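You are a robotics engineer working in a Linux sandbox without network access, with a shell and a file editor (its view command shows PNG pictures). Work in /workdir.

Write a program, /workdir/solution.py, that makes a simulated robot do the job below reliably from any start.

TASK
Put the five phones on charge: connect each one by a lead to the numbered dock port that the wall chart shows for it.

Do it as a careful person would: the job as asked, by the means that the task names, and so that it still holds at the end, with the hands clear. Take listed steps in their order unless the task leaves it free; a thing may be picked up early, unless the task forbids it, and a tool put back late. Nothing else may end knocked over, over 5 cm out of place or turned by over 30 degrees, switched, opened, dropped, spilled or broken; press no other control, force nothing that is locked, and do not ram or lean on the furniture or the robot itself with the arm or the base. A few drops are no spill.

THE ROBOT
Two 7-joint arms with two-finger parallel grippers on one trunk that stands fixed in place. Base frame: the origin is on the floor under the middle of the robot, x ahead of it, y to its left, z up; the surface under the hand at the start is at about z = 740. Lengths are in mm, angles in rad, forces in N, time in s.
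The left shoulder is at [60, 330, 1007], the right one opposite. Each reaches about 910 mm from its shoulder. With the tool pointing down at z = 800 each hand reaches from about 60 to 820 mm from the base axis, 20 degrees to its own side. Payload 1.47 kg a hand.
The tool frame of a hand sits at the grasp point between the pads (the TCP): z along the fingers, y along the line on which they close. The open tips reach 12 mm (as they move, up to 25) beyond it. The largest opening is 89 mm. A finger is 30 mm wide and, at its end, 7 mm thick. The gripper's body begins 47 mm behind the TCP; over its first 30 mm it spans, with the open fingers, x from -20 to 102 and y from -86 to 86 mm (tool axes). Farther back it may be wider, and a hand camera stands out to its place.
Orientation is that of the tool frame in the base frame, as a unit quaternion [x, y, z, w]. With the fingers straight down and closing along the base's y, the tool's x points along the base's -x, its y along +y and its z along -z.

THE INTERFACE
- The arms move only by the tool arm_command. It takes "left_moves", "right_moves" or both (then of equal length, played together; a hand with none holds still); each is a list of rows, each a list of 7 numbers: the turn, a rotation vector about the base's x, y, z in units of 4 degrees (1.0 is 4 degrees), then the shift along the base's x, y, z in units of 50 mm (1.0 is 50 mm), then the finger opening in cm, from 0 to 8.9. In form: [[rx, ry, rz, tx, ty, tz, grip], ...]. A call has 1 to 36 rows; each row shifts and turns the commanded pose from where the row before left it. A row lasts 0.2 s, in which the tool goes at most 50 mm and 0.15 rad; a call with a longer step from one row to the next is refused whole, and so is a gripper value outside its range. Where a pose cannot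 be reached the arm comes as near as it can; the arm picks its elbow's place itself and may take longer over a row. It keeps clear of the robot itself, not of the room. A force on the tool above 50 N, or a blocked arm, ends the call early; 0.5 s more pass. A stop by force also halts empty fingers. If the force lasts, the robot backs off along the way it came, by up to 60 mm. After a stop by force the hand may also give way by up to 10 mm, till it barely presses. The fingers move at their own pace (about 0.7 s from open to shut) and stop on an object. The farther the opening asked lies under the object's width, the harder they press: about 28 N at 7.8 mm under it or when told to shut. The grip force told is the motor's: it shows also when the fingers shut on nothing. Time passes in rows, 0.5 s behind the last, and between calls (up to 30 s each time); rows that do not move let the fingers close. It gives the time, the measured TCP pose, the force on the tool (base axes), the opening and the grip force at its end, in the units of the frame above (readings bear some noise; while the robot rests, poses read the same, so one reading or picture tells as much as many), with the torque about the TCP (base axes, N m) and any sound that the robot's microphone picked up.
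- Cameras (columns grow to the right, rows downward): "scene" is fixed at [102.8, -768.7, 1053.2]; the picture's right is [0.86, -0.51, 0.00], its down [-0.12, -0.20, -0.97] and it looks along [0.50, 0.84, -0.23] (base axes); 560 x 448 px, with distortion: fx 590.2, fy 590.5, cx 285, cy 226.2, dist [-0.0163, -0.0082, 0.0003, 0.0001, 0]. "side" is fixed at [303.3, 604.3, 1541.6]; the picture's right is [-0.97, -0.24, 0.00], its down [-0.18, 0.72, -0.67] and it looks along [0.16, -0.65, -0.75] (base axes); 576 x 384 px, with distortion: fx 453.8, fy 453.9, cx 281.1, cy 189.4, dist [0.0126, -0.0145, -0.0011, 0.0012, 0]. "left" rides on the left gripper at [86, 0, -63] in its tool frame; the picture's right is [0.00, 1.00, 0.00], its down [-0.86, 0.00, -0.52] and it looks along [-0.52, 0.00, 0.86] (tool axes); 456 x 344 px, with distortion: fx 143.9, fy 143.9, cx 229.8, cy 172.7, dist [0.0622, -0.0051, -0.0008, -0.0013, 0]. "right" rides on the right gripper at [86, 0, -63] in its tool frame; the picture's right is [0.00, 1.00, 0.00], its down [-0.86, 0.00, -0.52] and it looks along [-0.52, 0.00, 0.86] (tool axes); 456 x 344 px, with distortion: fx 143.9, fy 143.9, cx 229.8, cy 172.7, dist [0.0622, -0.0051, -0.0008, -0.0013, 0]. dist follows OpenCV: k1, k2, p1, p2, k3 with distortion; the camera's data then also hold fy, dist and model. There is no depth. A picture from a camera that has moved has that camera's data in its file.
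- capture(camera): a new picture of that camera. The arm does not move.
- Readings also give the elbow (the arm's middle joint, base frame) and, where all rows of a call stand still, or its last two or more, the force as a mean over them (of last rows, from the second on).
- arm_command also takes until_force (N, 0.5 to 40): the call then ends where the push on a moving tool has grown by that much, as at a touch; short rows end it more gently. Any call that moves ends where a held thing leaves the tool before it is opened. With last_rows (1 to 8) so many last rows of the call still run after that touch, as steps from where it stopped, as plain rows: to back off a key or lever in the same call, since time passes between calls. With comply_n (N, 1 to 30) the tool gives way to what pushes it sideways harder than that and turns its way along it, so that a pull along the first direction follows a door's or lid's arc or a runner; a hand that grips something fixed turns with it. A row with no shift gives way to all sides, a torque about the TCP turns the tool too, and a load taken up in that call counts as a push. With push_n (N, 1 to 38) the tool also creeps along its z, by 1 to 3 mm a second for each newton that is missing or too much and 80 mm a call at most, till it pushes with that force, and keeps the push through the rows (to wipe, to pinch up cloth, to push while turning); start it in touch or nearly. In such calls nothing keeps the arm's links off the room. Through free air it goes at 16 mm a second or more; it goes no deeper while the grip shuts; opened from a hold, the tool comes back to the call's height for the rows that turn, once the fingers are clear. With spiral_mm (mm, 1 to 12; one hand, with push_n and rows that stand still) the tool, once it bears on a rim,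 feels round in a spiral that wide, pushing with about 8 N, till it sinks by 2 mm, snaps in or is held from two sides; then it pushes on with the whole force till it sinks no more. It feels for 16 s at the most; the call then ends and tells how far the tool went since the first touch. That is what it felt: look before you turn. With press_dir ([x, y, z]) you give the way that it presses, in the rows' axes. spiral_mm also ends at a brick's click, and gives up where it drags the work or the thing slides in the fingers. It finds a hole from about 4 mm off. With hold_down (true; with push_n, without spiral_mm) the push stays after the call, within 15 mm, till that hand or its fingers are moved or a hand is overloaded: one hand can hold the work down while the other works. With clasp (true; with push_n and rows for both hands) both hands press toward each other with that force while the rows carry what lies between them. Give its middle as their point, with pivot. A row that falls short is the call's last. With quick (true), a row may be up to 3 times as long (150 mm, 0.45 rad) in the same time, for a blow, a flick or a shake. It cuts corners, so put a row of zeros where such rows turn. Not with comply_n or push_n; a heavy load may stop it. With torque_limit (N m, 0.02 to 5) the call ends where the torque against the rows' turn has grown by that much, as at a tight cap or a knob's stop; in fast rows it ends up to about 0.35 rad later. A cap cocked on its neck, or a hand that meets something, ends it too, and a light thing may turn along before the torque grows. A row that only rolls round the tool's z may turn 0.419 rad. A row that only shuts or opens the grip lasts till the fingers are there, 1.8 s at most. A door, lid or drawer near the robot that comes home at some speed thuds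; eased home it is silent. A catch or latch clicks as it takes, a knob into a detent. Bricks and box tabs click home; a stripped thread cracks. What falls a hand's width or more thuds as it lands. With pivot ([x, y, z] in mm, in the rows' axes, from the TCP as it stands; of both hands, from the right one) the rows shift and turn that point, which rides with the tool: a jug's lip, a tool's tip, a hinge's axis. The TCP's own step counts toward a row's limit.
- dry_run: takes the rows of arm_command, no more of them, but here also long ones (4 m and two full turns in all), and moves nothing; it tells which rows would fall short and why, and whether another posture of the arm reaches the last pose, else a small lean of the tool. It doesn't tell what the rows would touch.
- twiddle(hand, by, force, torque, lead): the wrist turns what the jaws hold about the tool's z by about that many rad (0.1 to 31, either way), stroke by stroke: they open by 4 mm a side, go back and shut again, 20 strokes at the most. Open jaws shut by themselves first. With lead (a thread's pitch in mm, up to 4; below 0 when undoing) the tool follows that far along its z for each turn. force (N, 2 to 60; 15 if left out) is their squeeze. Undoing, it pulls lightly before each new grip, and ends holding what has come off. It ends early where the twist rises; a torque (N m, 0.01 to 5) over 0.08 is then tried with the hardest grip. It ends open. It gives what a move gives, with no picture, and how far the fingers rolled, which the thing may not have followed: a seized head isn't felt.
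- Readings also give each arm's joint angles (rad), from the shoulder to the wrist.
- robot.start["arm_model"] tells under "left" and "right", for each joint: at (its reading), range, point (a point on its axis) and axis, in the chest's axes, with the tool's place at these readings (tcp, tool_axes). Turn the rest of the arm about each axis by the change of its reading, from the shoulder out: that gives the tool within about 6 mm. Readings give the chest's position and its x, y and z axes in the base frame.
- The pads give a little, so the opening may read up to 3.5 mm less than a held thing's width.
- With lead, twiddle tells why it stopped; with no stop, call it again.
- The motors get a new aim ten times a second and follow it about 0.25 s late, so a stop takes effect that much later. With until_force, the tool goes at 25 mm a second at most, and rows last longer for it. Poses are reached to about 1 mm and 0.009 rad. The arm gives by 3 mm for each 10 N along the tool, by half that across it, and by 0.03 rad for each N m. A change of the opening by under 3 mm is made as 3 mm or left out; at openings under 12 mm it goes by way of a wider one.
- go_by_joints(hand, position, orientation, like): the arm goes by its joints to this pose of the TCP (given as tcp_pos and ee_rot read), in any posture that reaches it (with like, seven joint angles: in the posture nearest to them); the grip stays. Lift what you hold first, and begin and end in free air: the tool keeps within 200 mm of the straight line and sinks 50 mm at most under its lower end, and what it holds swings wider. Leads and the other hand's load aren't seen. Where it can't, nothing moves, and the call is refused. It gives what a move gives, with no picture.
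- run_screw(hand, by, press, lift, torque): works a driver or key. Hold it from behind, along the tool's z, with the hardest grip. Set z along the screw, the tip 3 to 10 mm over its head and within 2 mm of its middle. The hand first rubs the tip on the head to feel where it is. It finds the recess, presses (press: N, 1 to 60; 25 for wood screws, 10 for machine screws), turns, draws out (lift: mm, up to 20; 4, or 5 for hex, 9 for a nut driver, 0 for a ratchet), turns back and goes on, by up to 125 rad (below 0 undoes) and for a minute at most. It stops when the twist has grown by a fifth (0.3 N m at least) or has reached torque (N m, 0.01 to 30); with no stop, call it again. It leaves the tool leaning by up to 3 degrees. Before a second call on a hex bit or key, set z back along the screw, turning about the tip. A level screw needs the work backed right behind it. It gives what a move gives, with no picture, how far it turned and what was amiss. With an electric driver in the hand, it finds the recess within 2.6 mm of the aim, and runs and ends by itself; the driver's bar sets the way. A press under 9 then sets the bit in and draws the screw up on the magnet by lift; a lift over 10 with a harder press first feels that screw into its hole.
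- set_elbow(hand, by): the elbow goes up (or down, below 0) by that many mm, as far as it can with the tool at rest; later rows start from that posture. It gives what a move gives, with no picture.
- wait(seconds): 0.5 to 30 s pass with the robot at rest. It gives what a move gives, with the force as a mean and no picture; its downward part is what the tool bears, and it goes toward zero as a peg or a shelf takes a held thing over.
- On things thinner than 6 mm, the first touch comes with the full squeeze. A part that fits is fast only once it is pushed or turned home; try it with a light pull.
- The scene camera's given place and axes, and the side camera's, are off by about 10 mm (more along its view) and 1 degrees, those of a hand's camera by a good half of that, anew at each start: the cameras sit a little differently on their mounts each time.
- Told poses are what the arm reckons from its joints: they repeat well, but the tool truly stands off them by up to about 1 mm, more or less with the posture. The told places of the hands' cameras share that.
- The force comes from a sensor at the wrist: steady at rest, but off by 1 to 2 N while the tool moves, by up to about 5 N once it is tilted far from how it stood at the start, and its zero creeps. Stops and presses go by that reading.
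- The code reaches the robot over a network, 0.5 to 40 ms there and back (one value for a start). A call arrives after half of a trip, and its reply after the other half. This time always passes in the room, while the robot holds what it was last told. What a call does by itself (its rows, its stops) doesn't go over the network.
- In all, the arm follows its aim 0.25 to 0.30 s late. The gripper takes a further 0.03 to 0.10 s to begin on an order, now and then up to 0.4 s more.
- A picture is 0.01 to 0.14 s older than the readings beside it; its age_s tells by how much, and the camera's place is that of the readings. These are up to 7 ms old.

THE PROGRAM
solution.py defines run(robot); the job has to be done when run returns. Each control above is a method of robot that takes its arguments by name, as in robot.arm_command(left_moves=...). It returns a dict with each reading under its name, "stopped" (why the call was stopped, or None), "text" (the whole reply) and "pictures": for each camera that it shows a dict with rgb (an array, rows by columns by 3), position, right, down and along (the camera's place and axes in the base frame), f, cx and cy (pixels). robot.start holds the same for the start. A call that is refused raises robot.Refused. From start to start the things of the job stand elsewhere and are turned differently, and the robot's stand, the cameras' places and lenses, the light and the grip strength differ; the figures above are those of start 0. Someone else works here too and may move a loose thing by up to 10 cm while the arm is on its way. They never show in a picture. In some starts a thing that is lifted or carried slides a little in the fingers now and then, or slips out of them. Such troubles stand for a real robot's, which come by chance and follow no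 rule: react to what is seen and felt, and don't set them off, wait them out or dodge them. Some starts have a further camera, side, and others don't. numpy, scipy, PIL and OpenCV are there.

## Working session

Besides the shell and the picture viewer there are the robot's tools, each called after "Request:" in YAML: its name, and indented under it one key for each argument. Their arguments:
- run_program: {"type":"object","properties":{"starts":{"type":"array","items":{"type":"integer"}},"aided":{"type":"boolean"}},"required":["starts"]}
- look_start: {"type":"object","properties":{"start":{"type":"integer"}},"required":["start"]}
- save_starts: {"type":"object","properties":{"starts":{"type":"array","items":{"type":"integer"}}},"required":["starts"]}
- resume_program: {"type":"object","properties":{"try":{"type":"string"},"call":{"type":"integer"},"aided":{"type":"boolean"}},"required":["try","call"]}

Start 0 reads:
time_s: 0.0
left_tcp_pos: [361.5, 150.6, 1086.5]
left_ee_rot: [0.0, 1.0, -0.001, 0.0]
left_contact_force: [0.0, 0.0, 0.0]
left_wrist_torque: [0.0, 0.0, 0.0]
left_width: 88.8
left_grasp_force: 0.0
left_joint angles: [1.075, -0.48, -0.41, 2.11, -0.183, 1.477, -2.417]
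left_elbow: [34.0, 421.0, 1288.9]
right_tcp_pos: [440.6, -141.2, 1021.6]
right_ee_rot: [0.0, 1.0, 0.0, 0.0]
right_contact_force: [0.0, 0.0, 0.0]
right_wrist_torque: [0.0, 0.0, 0.0]
right_width: 88.8
right_grasp_force: 0.1
right_joint angles: [1.456, -0.298, -0.887, 2.068, -0.239, 1.274, -2.478]
right_elbow: [94.0, -388.9, 1297.3]
chest position: [-0.3, 0.1, 1006.8]
chest axes: [[1.0, 0.0004, 0.0], [-0.0004, 1.0, 0.0], [0.0, 0.0, 1.0]]
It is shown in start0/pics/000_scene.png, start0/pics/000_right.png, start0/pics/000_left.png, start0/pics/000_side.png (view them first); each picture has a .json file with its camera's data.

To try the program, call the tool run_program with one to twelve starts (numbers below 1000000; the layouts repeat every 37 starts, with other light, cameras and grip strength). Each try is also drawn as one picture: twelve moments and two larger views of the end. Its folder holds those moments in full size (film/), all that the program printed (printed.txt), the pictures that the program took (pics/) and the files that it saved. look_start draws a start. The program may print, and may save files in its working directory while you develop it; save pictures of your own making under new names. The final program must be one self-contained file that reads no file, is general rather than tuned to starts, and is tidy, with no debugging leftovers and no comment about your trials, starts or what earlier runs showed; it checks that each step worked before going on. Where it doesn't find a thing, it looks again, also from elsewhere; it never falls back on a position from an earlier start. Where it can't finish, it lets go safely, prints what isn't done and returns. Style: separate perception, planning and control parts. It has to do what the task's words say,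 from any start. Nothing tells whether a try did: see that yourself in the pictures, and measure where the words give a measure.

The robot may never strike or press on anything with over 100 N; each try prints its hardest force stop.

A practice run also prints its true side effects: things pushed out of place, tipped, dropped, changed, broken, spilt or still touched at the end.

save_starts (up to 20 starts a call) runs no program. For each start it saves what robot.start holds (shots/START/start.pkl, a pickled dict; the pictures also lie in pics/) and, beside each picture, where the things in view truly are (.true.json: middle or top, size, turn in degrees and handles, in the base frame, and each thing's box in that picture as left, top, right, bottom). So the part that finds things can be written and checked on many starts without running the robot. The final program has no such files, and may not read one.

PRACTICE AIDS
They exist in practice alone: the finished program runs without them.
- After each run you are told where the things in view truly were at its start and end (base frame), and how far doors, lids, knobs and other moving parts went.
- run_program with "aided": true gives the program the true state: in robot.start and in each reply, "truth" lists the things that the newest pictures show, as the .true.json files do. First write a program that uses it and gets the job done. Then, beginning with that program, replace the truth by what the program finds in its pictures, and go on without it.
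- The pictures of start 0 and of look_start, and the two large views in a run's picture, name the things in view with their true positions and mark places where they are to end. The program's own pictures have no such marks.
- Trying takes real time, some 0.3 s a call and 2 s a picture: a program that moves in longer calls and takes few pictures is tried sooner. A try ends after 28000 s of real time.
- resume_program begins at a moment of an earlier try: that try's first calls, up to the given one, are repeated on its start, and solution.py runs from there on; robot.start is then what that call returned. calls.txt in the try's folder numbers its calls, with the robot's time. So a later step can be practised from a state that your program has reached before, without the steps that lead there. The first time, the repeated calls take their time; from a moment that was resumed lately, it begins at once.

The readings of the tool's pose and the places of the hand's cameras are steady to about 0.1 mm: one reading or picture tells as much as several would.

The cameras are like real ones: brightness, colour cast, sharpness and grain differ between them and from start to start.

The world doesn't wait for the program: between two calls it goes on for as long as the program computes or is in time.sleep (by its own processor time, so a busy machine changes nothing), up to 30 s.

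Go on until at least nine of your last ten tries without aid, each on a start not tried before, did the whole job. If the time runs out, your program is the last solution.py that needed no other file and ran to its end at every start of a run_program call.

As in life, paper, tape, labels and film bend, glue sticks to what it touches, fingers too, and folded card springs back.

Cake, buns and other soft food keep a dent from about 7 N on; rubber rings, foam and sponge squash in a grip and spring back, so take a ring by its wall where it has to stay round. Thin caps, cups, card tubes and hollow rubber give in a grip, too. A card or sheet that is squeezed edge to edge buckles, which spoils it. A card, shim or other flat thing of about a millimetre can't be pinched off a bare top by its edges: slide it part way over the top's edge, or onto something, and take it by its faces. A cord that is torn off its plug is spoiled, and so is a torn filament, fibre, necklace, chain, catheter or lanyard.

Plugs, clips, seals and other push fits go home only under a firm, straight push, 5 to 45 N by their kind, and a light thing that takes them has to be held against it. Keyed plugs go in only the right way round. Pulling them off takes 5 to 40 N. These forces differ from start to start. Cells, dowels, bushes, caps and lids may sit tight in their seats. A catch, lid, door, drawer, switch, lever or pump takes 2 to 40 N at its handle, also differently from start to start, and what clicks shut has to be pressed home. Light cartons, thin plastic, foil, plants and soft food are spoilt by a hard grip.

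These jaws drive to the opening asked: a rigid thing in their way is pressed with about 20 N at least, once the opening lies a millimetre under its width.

```bash
cd /workdir; ls -laR . | head -50; for f in start0/pics/*.json; do echo $f; cat $f; echo; done; nproc; free -g; python3 -c "import sys,cv2,numpy,scipy;print(sys.version,cv2.__version__,numpy.__version__,scipy.__version__)"; pip list 2>/dev/null
```

```text
.:
total 16
drwxr-xr-x  4 agent agent 4096 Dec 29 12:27 .
drwxr-xr-x 22 root  root  4096 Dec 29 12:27 ..
drwxr-xr-x  2 agent agent 4096 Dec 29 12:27 pics
drwxr-xr-x  3 agent agent 4096 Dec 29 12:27 start0

./pics:
total 8
drwxr-xr-x 2 agent agent 4096 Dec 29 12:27 .
drwxr-xr-x 4 agent agent 4096 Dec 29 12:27 ..

./start0:
total 12
drwxr-xr-x 3 agent agent 4096 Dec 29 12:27 .
drwxr-xr-x 4 agent agent 4096 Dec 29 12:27 ..
drwxr-xr-x 2 agent agent 4096 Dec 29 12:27 pics

./start0/pics:
total 1236
drwxr-xr-x 2 agent agent   4096 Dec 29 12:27 .
drwxr-xr-x 3 agent agent   4096 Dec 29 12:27 ..
-rw-r--r-- 1 agent agent    274 Jan  1  1970 000_left.json
-rw-r--r-- 1 agent agent 276849 Jan  1  1970 000_left.png
-rw-r--r-- 1 agent agent    275 Jan  1  1970 000_right.json
-rw-r--r-- 1 agent agent 238353 Jan  1  1970 000_right.png
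-rw-r--r-- 1 agent agent    274 Jan  1  1970 000_scene.json
-rw-r--r-- 1 agent agent 398381 Jan  1  1970 000_scene.png
-rw-r--r-- 1 agent agent    276 Jan  1  1970 000_side.json
-rw-r--r-- 1 agent agent 318152 Jan  1  1970 000_side.png
start0/pics/000_left.json
{"position": [274.2, 150.8, 1149.4], "right": [-0.0004, 1.0, -0.0031], "down": [0.8568, 0.0019, 0.5157], "along": [0.5158, -0.0024, -0.8568], "f": 143.9, "cx": 229.8, "cy": 172.7, "fy": 143.9, "dist": [0.0622, -0.0051, -0.0008, -0.0013, 0], "model": "radial", "age_s": 0.02}
start0/pics/000_right.json
{"position": [353.6, -140.8, 1083.9], "right": [-0.0006, 1.0, -0.0004], "down": [0.8566, 0.0007, 0.5159], "along": [0.5159, -0.0001, -0.8566], "f": 143.9, "cx": 229.8, "cy": 172.7, "fy": 143.9, "dist": [0.0622, -0.0051, -0.0008, -0.0013, 0], "model": "radial", "age_s": 0.05}
start0/pics/000_scene.json
{"position": [102.8, -768.7, 1053.2], "right": [0.8593, -0.5115, 0.0], "down": [-0.118, -0.1981, -0.973], "along": [0.4977, 0.8361, -0.2306], "f": 590.2, "cx": 285.0, "cy": 226.2, "fy": 590.5, "dist": [-0.0163, -0.0082, 0.0003, 0.0001, 0], "model": "radial", "age_s": 0.023}
start0/pics/000_side.json
{"position": [303.3, 604.3, 1541.6], "right": [-0.9696, -0.2449, 0.0], "down": [-0.1825, 0.7227, -0.6666], "along": [0.1632, -0.6463, -0.7454], "f": 453.8, "cx": 281.1, "cy": 189.4, "fy": 453.9, "dist": [0.0126, -0.0145, -0.0011, 0.0012, 0], "model": "radial", "age_s": 0.023}
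2
               total        used        free      shared  buff/cache   available
Mem:               3           0           3           0           0           3
Swap:              0           0           0
3.13.15 (main, Aug  5 2026, 12:25:43) [GCC 15.3.0] 4.12.0 2.3.5 1.16.1
```

View /workdir/start0/pics/000_scene.png

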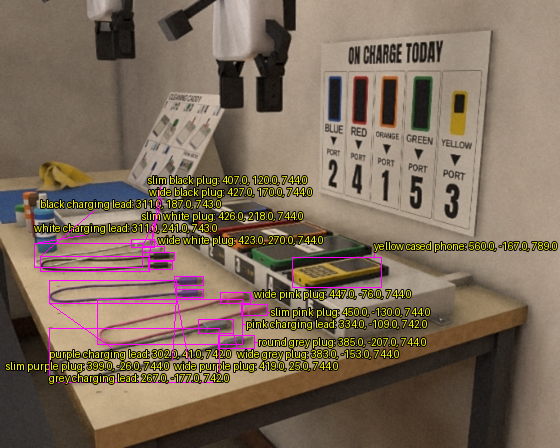

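View /workdir/start0/pics/000_side.png

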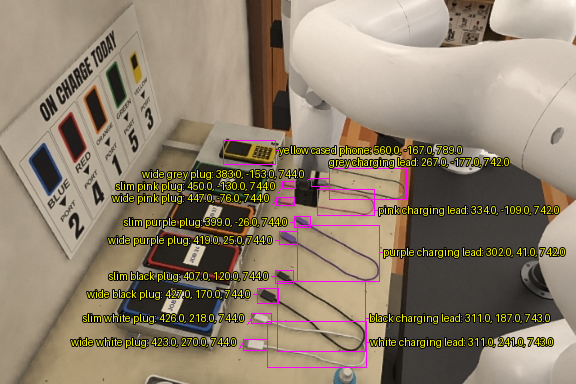

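View /workdir/start0/pics/000_left.png

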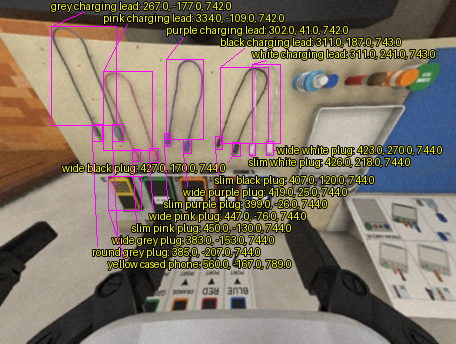

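View /workdir/start0/pics/000_right.png

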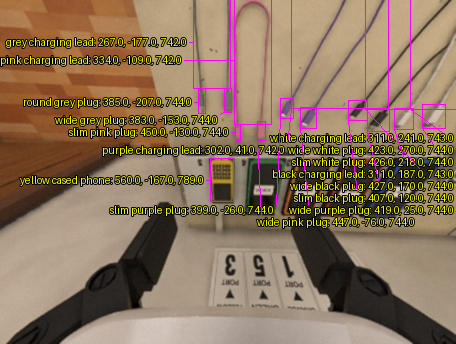

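Request:
save_starts:
  starts: [0,1,2,3,4,5,6,7,8,9,10,11,12,13,14,15,16,17,18,19]

```text
shots/0: start.pkl, pics/000_scene.true.json, pics/000_right.true.json, pics/000_left.true.json, pics/000_side.true.json
shots/1: start.pkl, pics/000_scene.true.json, pics/000_right.true.json, pics/000_left.true.json, pics/000_side.true.json
shots/2: start.pkl, pics/000_scene.true.json, pics/000_right.true.json, pics/000_left.true.json, pics/000_side.true.json
shots/3: start.pkl, pics/000_scene.true.json, pics/000_right.true.json, pics/000_left.true.json, pics/000_side.true.json
shots/4: start.pkl, pics/000_scene.true.json, pics/000_right.true.json, pics/000_left.true.json, pics/000_side.true.json
shots/5: start.pkl, pics/000_scene.true.json, pics/000_right.true.json, pics/000_left.true.json, pics/000_side.true.json
shots/6: start.pkl, pics/000_scene.true.json, pics/000_right.true.json, pics/000_left.true.json, pics/000_side.true.json
shots/7: start.pkl, pics/000_scene.true.json, pics/000_right.true.json, pics/000_left.true.json, pics/000_side.true.json
shots/8: start.pkl, pics/000_scene.true.json, pics/000_right.true.json, pics/000_left.true.json, pics/000_side.true.json
shots/9: start.pkl, pics/000_scene.true.json, pics/000_right.true.json, pics/000_left.true.json, pics/000_side.true.json
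shots/10: start.pkl, pics/000_scene.true.json, pics/000_right.true.json, pics/000_left.true.json, pics/000_side.true.json
shots/11: start.pkl, pics/000_scene.true.json, pics/000_right.true.json, pics/000_left.true.json, pics/000_side.true.json
shots/12: start.pkl, pics/000_scene.true.json, pics/000_right.true.json, pics/000_left.true.json, pics/000_side.true.json
shots/13: start.pkl, pics/000_scene.true.json, pics/000_right.true.json, pics/000_left.true.json, pics/000_side.true.json
shots/14: start.pkl, pics/000_scene.true.json, pics/000_right.true.json, pics/000_left.true.json, pics/000_side.true.json
shots/15: start.pkl, pics/000_scene.true.json, pics/000_right.true.json, pics/000_left.true.json, pics/000_side.true.json
shots/16: start.pkl, pics/000_scene.true.json, pics/000_right.true.json, pics/000_left.true.json, pics/000_side.true.json
shots/17: start.pkl, pics/000_scene.true.json, pics/000_right.true.json, pics/000_left.true.json, pics/000_side.true.json
shots/18: start.pkl, pics/000_scene.true.json, pics/000_right.true.json, pics/000_left.true.json, pics/000_side.true.json
shots/19: start.pkl, pics/000_scene.true.json, pics/000_right.true.json, pics/000_left.true.json, pics/000_side.true.json
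```

```bash
cd /workdir; ls -R shots/0; cat shots/0/pics/*.true.json; python3 -c "
import pickle
s=pickle.load(open('shots/0/start.pkl','rb'))
for k,v in s.items():
    if k=='pictures':
        for c,p in v.items(): print(c,{a:(b.shape if a=='rgb' else b) for a,b in p.items()})
    else: print(k,repr(v))
"
```

```text
shots/0:
pics
start.pkl

shots/0/pics:
000_left.json
000_left.png
000_left.true.json
000_right.json
000_right.png
000_right.true.json
000_scene.json
000_scene.png
000_scene.true.json
000_side.json
000_side.png
000_side.true.json
{"time_s": 0.0, "things": [{"name": "white charging lead", "centre": [311.0, 241.0, 743.0], "corners": [[235.0, 258.0, 742.0], [238.0, 217.0, 742.0], [408.0, 221.0, 744.0], [402.0, 269.0, 744.0]], "top_z": 745.0, "box": [252, 64, 280, 143]}, {"name": "wide white plug", "centre": [423.0, 270.0, 744.0], "size": [16.0, 9.0, 44.0], "yaw": -85.0, "tilt": 90, "foot_top_z": [740.0, 749.0], "box": [266, 141, 273, 155]}, {"name": "slim white plug", "centre": [426.0, 218.0, 744.0], "size": [12.0, 8.0, 38.0], "yaw": -97.0, "tilt": 90, "foot_top_z": [740.0, 748.0], "box": [249, 143, 255, 155]}, {"name": "black charging lead", "centre": [311.0, 187.0, 743.0], "corners": [[236.0, 199.0, 745.0], [390.0, 127.0, 744.0], [407.0, 176.0, 745.0], [252.0, 238.0, 744.0]], "top_z": 745.0, "box": [220, 67, 268, 143]}, {"name": "wide black plug", "centre": [427.0, 170.0, 744.0], "size": [16.0, 9.0, 44.0], "yaw": -106.0, "tilt": 90, "foot_top_z": [740.0, 749.0], "box": [232, 142, 240, 156]}, {"name": "slim black plug", "centre": [407.0, 120.0, 744.0], "size": [12.0, 8.0, 38.0], "yaw": -110.0, "tilt": 90, "foot_top_z": [740.0, 748.0], "box": [215, 136, 222, 149]}, {"name": "purple charging lead", "centre": [302.0, 41.0, 742.0], "corners": [[225.0, 49.0, 742.0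], [382.0, -19.0, 744.0], [399.0, 32.0, 744.0], [239.0, 84.0, 742.0]], "top_z": 744.0, "box": [166, 59, 203, 139]}, {"name": "wide purple plug", "centre": [419.0, 25.0, 744.0], "size": [16.0, 9.0, 44.0], "yaw": -111.0, "tilt": 90, "foot_top_z": [740.0, 749.0], "box": [183, 139, 191, 153]}, {"name": "slim purple plug", "centre": [399.0, -26.0, 744.0], "size": [12.0, 8.0, 38.0], "yaw": -111.0, "tilt": 90, "foot_top_z": [740.0, 748.0], "box": [164, 133, 170, 146]}, {"name": "pink charging lead", "centre": [334.0, -109.0, 742.0], "corners": [[259.0, -89.0, 742.0], [261.0, -134.0, 742.0], [432.0, -131.0, 744.0], [426.0, -77.0, 744.0]], "top_z": 744.0, "box": [103, 71, 152, 150]}, {"name": "wide pink plug", "centre": [447.0, -76.0, 744.0], "size": [16.0, 9.0, 44.0], "yaw": -87.0, "tilt": 90, "foot_top_z": [740.0, 749.0], "box": [149, 148, 158, 162]}, {"name": "slim pink plug", "centre": [450.0, -130.0, 744.0], "size": [12.0, 8.0, 38.0], "yaw": -87.0, "tilt": 90, "foot_top_z": [740.0, 748.0], "box": [132, 149, 140, 161]}, {"name": "grey charging lead", "centre": [267.0, -177.0, 742.0], "corners": [[189.0, -193.0, 742.0], [363.0, -207.0, 744.0], [362.0, -153.0, 744.0], [193.0, -153.0, 742.0]], "top_z": 744.0, "box": [51, 26, 116, 125]}, {"name": "wide grey plug", "centre": [383.0, -153.0, 744.0], "size": [16.0, 9.0, 44.0], "yaw": -91.0, "tilt": 90, "foot_top_z": [740.0, 749.0], "box": [112, 124, 123, 141]}, {"name": "round grey plug", "centre": [385.0, -207.0, 744.0], "size": [9.0, 9.0, 46.0], "yaw": -91.0, "tilt": 90, "foot_top_z": [740.0, 749.0], "box": [92, 124, 102, 141]}, {"name": "yellow cased phone", "centre": [560.0, -167.0, 789.0], "size": [52.0, 120.0, 14.0], "yaw": -90.0, "tilt": 0, "foot_top_z": [782.0, 796.0], "box": [108, 176, 141, 210]}]}{"time_s": 0.0, "things":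 [{"name": "white charging lead", "centre": [311.0, 241.0, 743.0], "corners": [[235.0, 258.0, 742.0], [238.0, 217.0, 742.0], [408.0, 221.0, 744.0], [402.0, 269.0, 744.0]], "top_z": 745.0, "box": [410, -1, 474, 109]}, {"name": "wide white plug", "centre": [423.0, 270.0, 744.0], "size": [16.0, 9.0, 44.0], "yaw": -85.0, "tilt": 90, "foot_top_z": [740.0, 749.0], "box": [422, 104, 445, 128]}, {"name": "slim white plug", "centre": [426.0, 218.0, 744.0], "size": [12.0, 8.0, 38.0], "yaw": -97.0, "tilt": 90, "foot_top_z": [740.0, 748.0], "box": [394, 108, 413, 129]}, {"name": "black charging lead", "centre": [311.0, 187.0, 743.0], "corners": [[236.0, 199.0, 745.0], [390.0, 127.0, 744.0], [407.0, 176.0, 745.0], [252.0, 238.0, 744.0]], "top_z": 745.0, "box": [365, -14, 474, 109]}, {"name": "wide black plug", "centre": [427.0, 170.0, 744.0], "size": [16.0, 9.0, 44.0], "yaw": -106.0, "tilt": 90, "foot_top_z": [740.0, 749.0], "box": [367, 109, 389, 131]}, {"name": "slim black plug", "centre": [407.0, 120.0, 744.0], "size": [12.0, 8.0, 38.0], "yaw": -110.0, "tilt": 90, "foot_top_z": [740.0, 748.0], "box": [348, 100, 367, 120]}, {"name": "purple charging lead", "centre": [302.0, 41.0, 742.0], "corners": [[225.0, 49.0, 742.0], [382.0, -19.0, 744.0], [399.0, 32.0, 744.0], [239.0, 84.0, 742.0]], "top_z": 744.0, "box": [291, -8, 388, 108]}, {"name": "wide purple plug", "centre": [419.0, 25.0, 744.0], "size": [16.0, 9.0, 44.0], "yaw": -111.0, "tilt": 90, "foot_top_z": [740.0, 749.0], "box": [300, 107, 316, 128]}, {"name": "slim purple plug", "centre": [399.0, -26.0, 744.0], "size": [12.0, 8.0, 38.0], "yaw": -111.0, "tilt": 90, "foot_top_z": [740.0, 748.0], "box": [280, 98, 293, 118]}, {"name": "pink charging lead", "centre": [334.0, -109.0, 742.0], "corners": [[259.0, -89.0, 742.0], [261.0,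 -134.0, 742.0], [432.0, -131.0, 744.0], [426.0, -77.0, 744.0]], "top_z": 744.0, "box": [234, -1, 271, 124]}, {"name": "wide pink plug", "centre": [447.0, -76.0, 744.0], "size": [16.0, 9.0, 44.0], "yaw": -87.0, "tilt": 90, "foot_top_z": [740.0, 749.0], "box": [257, 121, 265, 140]}, {"name": "slim pink plug", "centre": [450.0, -130.0, 744.0], "size": [12.0, 8.0, 38.0], "yaw": -87.0, "tilt": 90, "foot_top_z": [740.0, 748.0], "box": [235, 124, 240, 140]}, {"name": "grey charging lead", "centre": [267.0, -177.0, 742.0], "corners": [[189.0, -193.0, 742.0], [363.0, -207.0, 744.0], [362.0, -153.0, 744.0], [193.0, -153.0, 742.0]], "top_z": 744.0, "box": [193, -2, 230, 88]}, {"name": "wide grey plug", "centre": [383.0, -153.0, 744.0], "size": [16.0, 9.0, 44.0], "yaw": -91.0, "tilt": 90, "foot_top_z": [740.0, 749.0], "box": [224, 88, 231, 112]}, {"name": "round grey plug", "centre": [385.0, -207.0, 744.0], "size": [9.0, 9.0, 46.0], "yaw": -91.0, "tilt": 90, "foot_top_z": [740.0, 749.0], "box": [198, 88, 205, 113]}, {"name": "yellow cased phone", "centre": [560.0, -167.0, 789.0], "size": [52.0, 120.0, 14.0], "yaw": -90.0, "tilt": 0, "foot_top_z": [782.0, 796.0], "box": [210, 158, 233, 201]}]}{"time_s": 0.0, "things": [{"name": "white charging lead", "centre": [311.0, 241.0, 743.0], "corners": [[235.0, 258.0, 742.0], [238.0, 217.0, 742.0], [408.0, 221.0, 744.0], [402.0, 269.0, 744.0]], "top_z": 745.0, "box": [34, 243, 142, 267]}, {"name": "wide white plug", "centre": [423.0, 270.0, 744.0], "size": [16.0, 9.0, 44.0], "yaw": -85.0, "tilt": 90, "foot_top_z": [740.0, 749.0], "box": [131, 239, 154, 247]}, {"name": "slim white plug", "centre": [426.0, 218.0, 744.0], "size": [12.0, 8.0, 38.0], "yaw": -97.0, "tilt": 90, "foot_top_z": [740.0, 748.0], "box": [142, 246, 164, 252]}, {"name": "black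 charging lead", "centre": [311.0, 187.0, 743.0], "corners": [[236.0, 199.0, 745.0], [390.0, 127.0, 744.0], [407.0, 176.0, 745.0], [252.0, 238.0, 744.0]], "top_z": 745.0, "box": [40, 256, 149, 271]}, {"name": "wide black plug", "centre": [427.0, 170.0, 744.0], "size": [16.0, 9.0, 44.0], "yaw": -106.0, "tilt": 90, "foot_top_z": [740.0, 749.0], "box": [149, 252, 174, 260]}, {"name": "slim black plug", "centre": [407.0, 120.0, 744.0], "size": [12.0, 8.0, 38.0], "yaw": -110.0, "tilt": 90, "foot_top_z": [740.0, 748.0], "box": [148, 261, 172, 269]}, {"name": "purple charging lead", "centre": [302.0, 41.0, 742.0], "corners": [[225.0, 49.0, 742.0], [382.0, -19.0, 744.0], [399.0, 32.0, 744.0], [239.0, 84.0, 742.0]], "top_z": 744.0, "box": [49, 280, 176, 303]}, {"name": "wide purple plug", "centre": [419.0, 25.0, 744.0], "size": [16.0, 9.0, 44.0], "yaw": -111.0, "tilt": 90, "foot_top_z": [740.0, 749.0], "box": [174, 276, 203, 285]}, {"name": "slim purple plug", "centre": [399.0, -26.0, 744.0], "size": [12.0, 8.0, 38.0], "yaw": -111.0, "tilt": 90, "foot_top_z": [740.0, 748.0], "box": [176, 289, 203, 297]}, {"name": "pink charging lead", "centre": [334.0, -109.0, 742.0], "corners": [[259.0, -89.0, 742.0], [261.0, -134.0, 742.0], [432.0, -131.0, 744.0], [426.0, -77.0, 744.0]], "top_z": 744.0, "box": [97, 299, 242, 344]}, {"name": "wide pink plug", "centre": [447.0, -76.0, 744.0], "size": [16.0, 9.0, 44.0], "yaw": -87.0, "tilt": 90, "foot_top_z": [740.0, 749.0], "box": [220, 292, 250, 303]}, {"name": "slim pink plug", "centre": [450.0, -130.0, 744.0], "size": [12.0, 8.0, 38.0], "yaw": -87.0, "tilt": 90, "foot_top_z": [740.0, 748.0], "box": [241, 304, 267, 315]}, {"name": "grey charging lead", "centre": [267.0, -177.0, 742.0], "corners": [[189.0, -193.0, 742.0], [363.0, -207.0, 744.0],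 [362.0, -153.0, 744.0], [193.0, -153.0, 742.0]], "top_z": 744.0, "box": [49, 328, 219, 382]}, {"name": "wide grey plug", "centre": [383.0, -153.0, 744.0], "size": [16.0, 9.0, 44.0], "yaw": -91.0, "tilt": 90, "foot_top_z": [740.0, 749.0], "box": [198, 319, 233, 333]}, {"name": "round grey plug", "centre": [385.0, -207.0, 744.0], "size": [9.0, 9.0, 46.0], "yaw": -91.0, "tilt": 90, "foot_top_z": [740.0, 749.0], "box": [218, 335, 254, 348]}, {"name": "yellow cased phone", "centre": [560.0, -167.0, 789.0], "size": [52.0, 120.0, 14.0], "yaw": -90.0, "tilt": 0, "foot_top_z": [782.0, 796.0], "box": [292, 257, 381, 287]}]}{"time_s": 0.0, "things": [{"name": "white charging lead", "centre": [311.0, 241.0, 743.0], "corners": [[235.0, 258.0, 742.0], [238.0, 217.0, 742.0], [408.0, 221.0, 744.0], [402.0, 269.0, 744.0]], "top_z": 745.0, "box": [267, 321, 366, 367]}, {"name": "wide white plug", "centre": [423.0, 270.0, 744.0], "size": [16.0, 9.0, 44.0], "yaw": -85.0, "tilt": 90, "foot_top_z": [740.0, 749.0], "box": [243, 339, 267, 350]}, {"name": "slim white plug", "centre": [426.0, 218.0, 744.0], "size": [12.0, 8.0, 38.0], "yaw": -97.0, "tilt": 90, "foot_top_z": [740.0, 748.0], "box": [251, 313, 271, 323]}, {"name": "black charging lead", "centre": [311.0, 187.0, 743.0], "corners": [[236.0, 199.0, 745.0], [390.0, 127.0, 744.0], [407.0, 176.0, 745.0], [252.0, 238.0, 744.0]], "top_z": 745.0, "box": [277, 281, 365, 351]}, {"name": "wide black plug", "centre": [427.0, 170.0, 744.0], "size": [16.0, 9.0, 44.0], "yaw": -106.0, "tilt": 90, "foot_top_z": [740.0, 749.0], "box": [257, 288, 278, 303]}, {"name": "slim black plug", "centre": [407.0, 120.0, 744.0], "size": [12.0, 8.0, 38.0], "yaw": -110.0, "tilt": 90, "foot_top_z": [740.0, 748.0], "box": [275, 270, 293, 283]}, {"name": "purple charging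 lead", "centre": [302.0, 41.0, 742.0], "corners": [[225.0, 49.0, 742.0], [382.0, -19.0, 744.0], [399.0, 32.0, 744.0], [239.0, 84.0, 742.0]], "top_z": 744.0, "box": [297, 225, 379, 281]}, {"name": "wide purple plug", "centre": [419.0, 25.0, 744.0], "size": [16.0, 9.0, 44.0], "yaw": -111.0, "tilt": 90, "foot_top_z": [740.0, 749.0], "box": [279, 231, 297, 244]}, {"name": "slim purple plug", "centre": [399.0, -26.0, 744.0], "size": [12.0, 8.0, 38.0], "yaw": -111.0, "tilt": 90, "foot_top_z": [740.0, 748.0], "box": [294, 216, 310, 227]}, {"name": "pink charging lead", "centre": [334.0, -109.0, 742.0], "corners": [[259.0, -89.0, 742.0], [261.0, -134.0, 742.0], [432.0, -131.0, 744.0], [426.0, -77.0, 744.0]], "top_z": 744.0, "box": [317, 189, 374, 215]}, {"name": "wide pink plug", "centre": [447.0, -76.0, 744.0], "size": [16.0, 9.0, 44.0], "yaw": -87.0, "tilt": 90, "foot_top_z": [740.0, 749.0], "box": [276, 197, 294, 205]}, {"name": "slim pink plug", "centre": [450.0, -130.0, 744.0], "size": [12.0, 8.0, 38.0], "yaw": -87.0, "tilt": 90, "foot_top_z": [740.0, 748.0], "box": [282, 181, 295, 188]}, {"name": "grey charging lead", "centre": [267.0, -177.0, 742.0], "corners": [[189.0, -193.0, 742.0], [363.0, -207.0, 744.0], [362.0, -153.0, 744.0], [193.0, -153.0, 742.0]], "top_z": 744.0, "box": [329, 168, 406, 199]}, {"name": "wide grey plug", "centre": [383.0, -153.0, 744.0], "size": [16.0, 9.0, 44.0], "yaw": -91.0, "tilt": 90, "foot_top_z": [740.0, 749.0], "box": [311, 178, 329, 186]}, {"name": "round grey plug", "centre": [385.0, -207.0, 744.0], "size": [9.0, 9.0, 46.0], "yaw": -91.0, "tilt": 90, "foot_top_z": [740.0, 749.0]}, {"name": "yellow cased phone", "centre": [560.0, -167.0, 789.0], "size": [52.0, 120.0, 14.0], "yaw": -90.0, "tilt": 0, "foot_top_z": [782.0, 796.0], "box": [223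, 140, 275, 164]}]}stopped None
text 'time_s: 0.0\nleft_tcp_pos: [361.5, 150.6, 1086.5]\nleft_ee_rot: [0.0, 1.0, -0.001, 0.0]\nleft_contact_force: [0.0, 0.0, 0.0]\nleft_wrist_torque: [0.0, 0.0, 0.0]\nleft_width: 88.8\nleft_grasp_force: 0.0\nleft_joint angles: [1.075, -0.48, -0.41, 2.11, -0.183, 1.477, -2.417]\nleft_elbow: [34.0, 421.0, 1288.9]\nright_tcp_pos: [440.6, -141.2, 1021.6]\nright_ee_rot: [0.0, 1.0, 0.0, 0.0]\nright_contact_force: [0.0, 0.0, 0.0]\nright_wrist_torque: [0.0, 0.0, 0.0]\nright_width: 88.8\nright_grasp_force: 0.1\nright_joint angles: [1.456, -0.298, -0.887, 2.068, -0.239, 1.274, -2.478]\nright_elbow: [94.0, -388.9, 1297.3]\nchest position: [-0.3, 0.1, 1006.8]\nchest axes: [[1.0, 0.0004, 0.0], [-0.0004, 1.0, 0.0], [0.0, 0.0, 1.0]]'
time_s 0.0
left_tcp_pos [361.5, 150.6, 1086.5]
left_ee_rot [0.0, 1.0, -0.001, 0.0]
left_contact_force [0.0, 0.0, 0.0]
left_wrist_torque [0.0, 0.0, 0.0]
left_width 88.8
left_grasp_force 0.0
left_joint angles [1.075, -0.48, -0.41, 2.11, -0.183, 1.477, -2.417]
left_elbow [34.0, 421.0, 1288.9]
right_tcp_pos [440.6, -141.2, 1021.6]
right_ee_rot [0.0, 1.0, 0.0, 0.0]
right_contact_force [0.0, 0.0, 0.0]
right_wrist_torque [0.0, 0.0, 0.0]
right_width 88.8
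right_grasp_force 0.1
right_joint angles [1.456, -0.298, -0.887, 2.068, -0.239, 1.274, -2.478]
right_elbow [94.0, -388.9, 1297.3]
chest position [-0.3, 0.1, 1006.8]
chest axes [[1.0, 0.0004, 0.0], [-0.0004, 1.0, 0.0], [0.0, 0.0, 1.0]]
scene {'position': array([ 102.8, -768.7, 1053.2]), 'right': array([ 0.8593, -0.5115,  0.    ]), 'down': array([-0.118 , -0.1981, -0.973 ]), 'along': array([ 0.4977,  0.8361, -0.2306]), 'f': 590.2, 'cx': 285.0, 'cy': 226.2, 'fy': 590.5, 'dist': array([-0.0163, -0.0082,  0.0003,  0.0001,  0.    ]), 'model': 'radial', 'age_s': 0.023, 'rgb': (448, 560, 3)}
right {'position': array([ 353.6, -140.8, 1083.9]), 'right': array([-6.e-04,  1.e+00, -4.e-04]), 'down': array([8.566e-01, 7.000e-04, 5.159e-01]), 'along': array([ 5.159e-01, -1.000e-04, -8.566e-01]), 'f': 143.9, 'cx': 229.8, 'cy': 172.7, 'fy': 143.9, 'dist': array([ 0.0622, -0.0051, -0.0008, -0.0013,  0.    ]), 'model': 'radial', 'age_s': 0.05, 'rgb': (344, 456, 3)}
left {'position': array([ 274.2,  150.8, 1149.4]), 'right': array([-4.0e-04,  1.0e+00, -3.1e-03]), 'down': array([0.8568, 0.0019, 0.5157]), 'along': array([ 0.5158, -0.0024, -0.8568]), 'f': 143.9, 'cx': 229.8, 'cy': 172.7, 'fy': 143.9, 'dist': array([ 0.0622, -0.0051, -0.0008, -0.0013,  0.    ]), 'model': 'radial', 'age_s': 0.02, 'rgb': (344, 456, 3)}
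side {'position': array([ 303.3,  604.3, 1541.6]), 'right': array([-0.9696, -0.2449,  0.    ]), 'down': array([-0.1825,  0.7227, -0.6666]), 'along': array([ 0.1632, -0.6463, -0.7454]), 'f': 453.8, 'cx': 281.1, 'cy': 189.4, 'fy': 453.9, 'dist': array([ 0.0126, -0.0145, -0.0011,  0.0012,  0.    ]), 'model': 'radial', 'age_s': 0.023, 'rgb': (384, 576, 3)}
arm_model {'left': {'at': [1.07512, -0.47909, -0.4105, 2.11028, -0.18343, 1.47637, -2.41798], 'range': [[-3.05433, 3.05433], [-2.02458, 2.05949], [-3.05433, 3.05433], [-0.05236, 3.15905], [-3.05433, 3.05433], [-1.65806, 3.10669], [-3.05433, 3.05433]], 'point': [[60.0, 330.0, 0.0], [60.0, 330.0, 0.0], [-4.2, 448.8, 260.0], [34.5, 421.2, 282.2], [304.8, 201.3, 326.2], [304.8, 201.3, 326.2], [361.6, 150.7, 229.2]], 'axis': [[0.0, 0.0, -1.0], [0.8796, 0.4757, 0.0], [0.2193, -0.4055, -0.8874], [0.6382, 0.7476, -0.1839], [-0.7459, 0.6596, 0.0931], [0.6623, 0.7493, -0.0024], [0.0007, 0.0026, 1.0]], 'slides': [False, False, False, False, False, False, False], 'tcp': [361.5, 150.4, 79.4], 'tool_axes': [[-1.0, 0.0003, 0.0007], [0.0003, 1.0, -0.0026], [-0.0007, -0.0026, -1.0]]}, 'right': {'at': [1.45508, -0.2981, -0.88593, 2.06874, -0.23981, 1.27357, -2.47837], 'range': [[-3.05433, 3.05433], [-2.02458, 2.05949], [-3.05433, 3.05433], [-0.05236, 3.15905], [-3.05433, 3.05433], [-1.65806, 3.10669], [-3.05433, 3.05433]], 'point': [[60.0, -330.0, 0.0], [60.0, -330.0, 0.0], [50.1, -415.5, 280.1], [94.1, -388.6, 289.8], [380.9, -188.0, 261.3], [380.9, -188.0, 261.3], [440.8, -141.3, 164.3]], 'axis': [[0.0, 0.0, 1.0], [-0.9933, 0.1155, 0.0], [-0.0339, -0.2917, 0.9559], [-0.5428, 0.8085, 0.2274], [0.7534, 0.5884, -0.2934], [-0.6154, 0.7882, 0.0004], [-0.0006, 0.0, -1.0]], 'slides': [False, False, False, False, False, False, False], 'tcp': [440.7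, -141.3, 14.5], 'tool_axes': [[-1.0, 0.0003, 0.0006], [0.0003, 1.0, 0.0], [-0.0006, 0.0, -1.0]]}}
```

Request:
save_starts:
  starts: [20,21,22,23,24,25,26,27,28,29,30,31,32,33,34,35,36]

```text
shots/20: start.pkl, pics/000_scene.true.json, pics/000_right.true.json, pics/000_left.true.json, pics/000_side.true.json
shots/21: start.pkl, pics/000_scene.true.json, pics/000_right.true.json, pics/000_left.true.json, pics/000_side.true.json
shots/22: start.pkl, pics/000_scene.true.json, pics/000_right.true.json, pics/000_left.true.json, pics/000_side.true.json
shots/23: start.pkl, pics/000_scene.true.json, pics/000_right.true.json, pics/000_left.true.json, pics/000_side.true.json
shots/24: start.pkl, pics/000_scene.true.json, pics/000_right.true.json, pics/000_left.true.json, pics/000_side.true.json
shots/25: start.pkl, pics/000_scene.true.json, pics/000_right.true.json, pics/000_left.true.json, pics/000_side.true.json
shots/26: start.pkl, pics/000_scene.true.json, pics/000_right.true.json, pics/000_left.true.json, pics/000_side.true.json
shots/27: start.pkl, pics/000_scene.true.json, pics/000_right.true.json, pics/000_left.true.json, pics/000_side.true.json
shots/28: start.pkl, pics/000_scene.true.json, pics/000_right.true.json, pics/000_left.true.json, pics/000_side.true.json
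shots/29: start.pkl, pics/000_scene.true.json, pics/000_right.true.json, pics/000_left.true.json, pics/000_side.true.json
shots/30: start.pkl, pics/000_scene.true.json, pics/000_right.true.json, pics/000_left.true.json, pics/000_side.true.json
shots/31: start.pkl, pics/000_scene.true.json, pics/000_right.true.json, pics/000_left.true.json, pics/000_side.true.json
shots/32: start.pkl, pics/000_scene.true.json, pics/000_right.true.json, pics/000_left.true.json, pics/000_side.true.json
shots/33: start.pkl, pics/000_scene.true.json, pics/000_right.true.json, pics/000_left.true.json, pics/000_side.true.json
shots/34: start.pkl, pics/000_scene.true.json, pics/000_right.true.json, pics/000_left.true.json, pics/000_side.true.json
shots/35: start.pkl, pics/000_scene.true.json, pics/000_right.true.json, pics/000_left.true.json, pics/000_side.true.json
shots/36: start.pkl, pics/000_scene.true.json, pics/000_right.true.json, pics/000_left.true.json, pics/000_side.true.json
```

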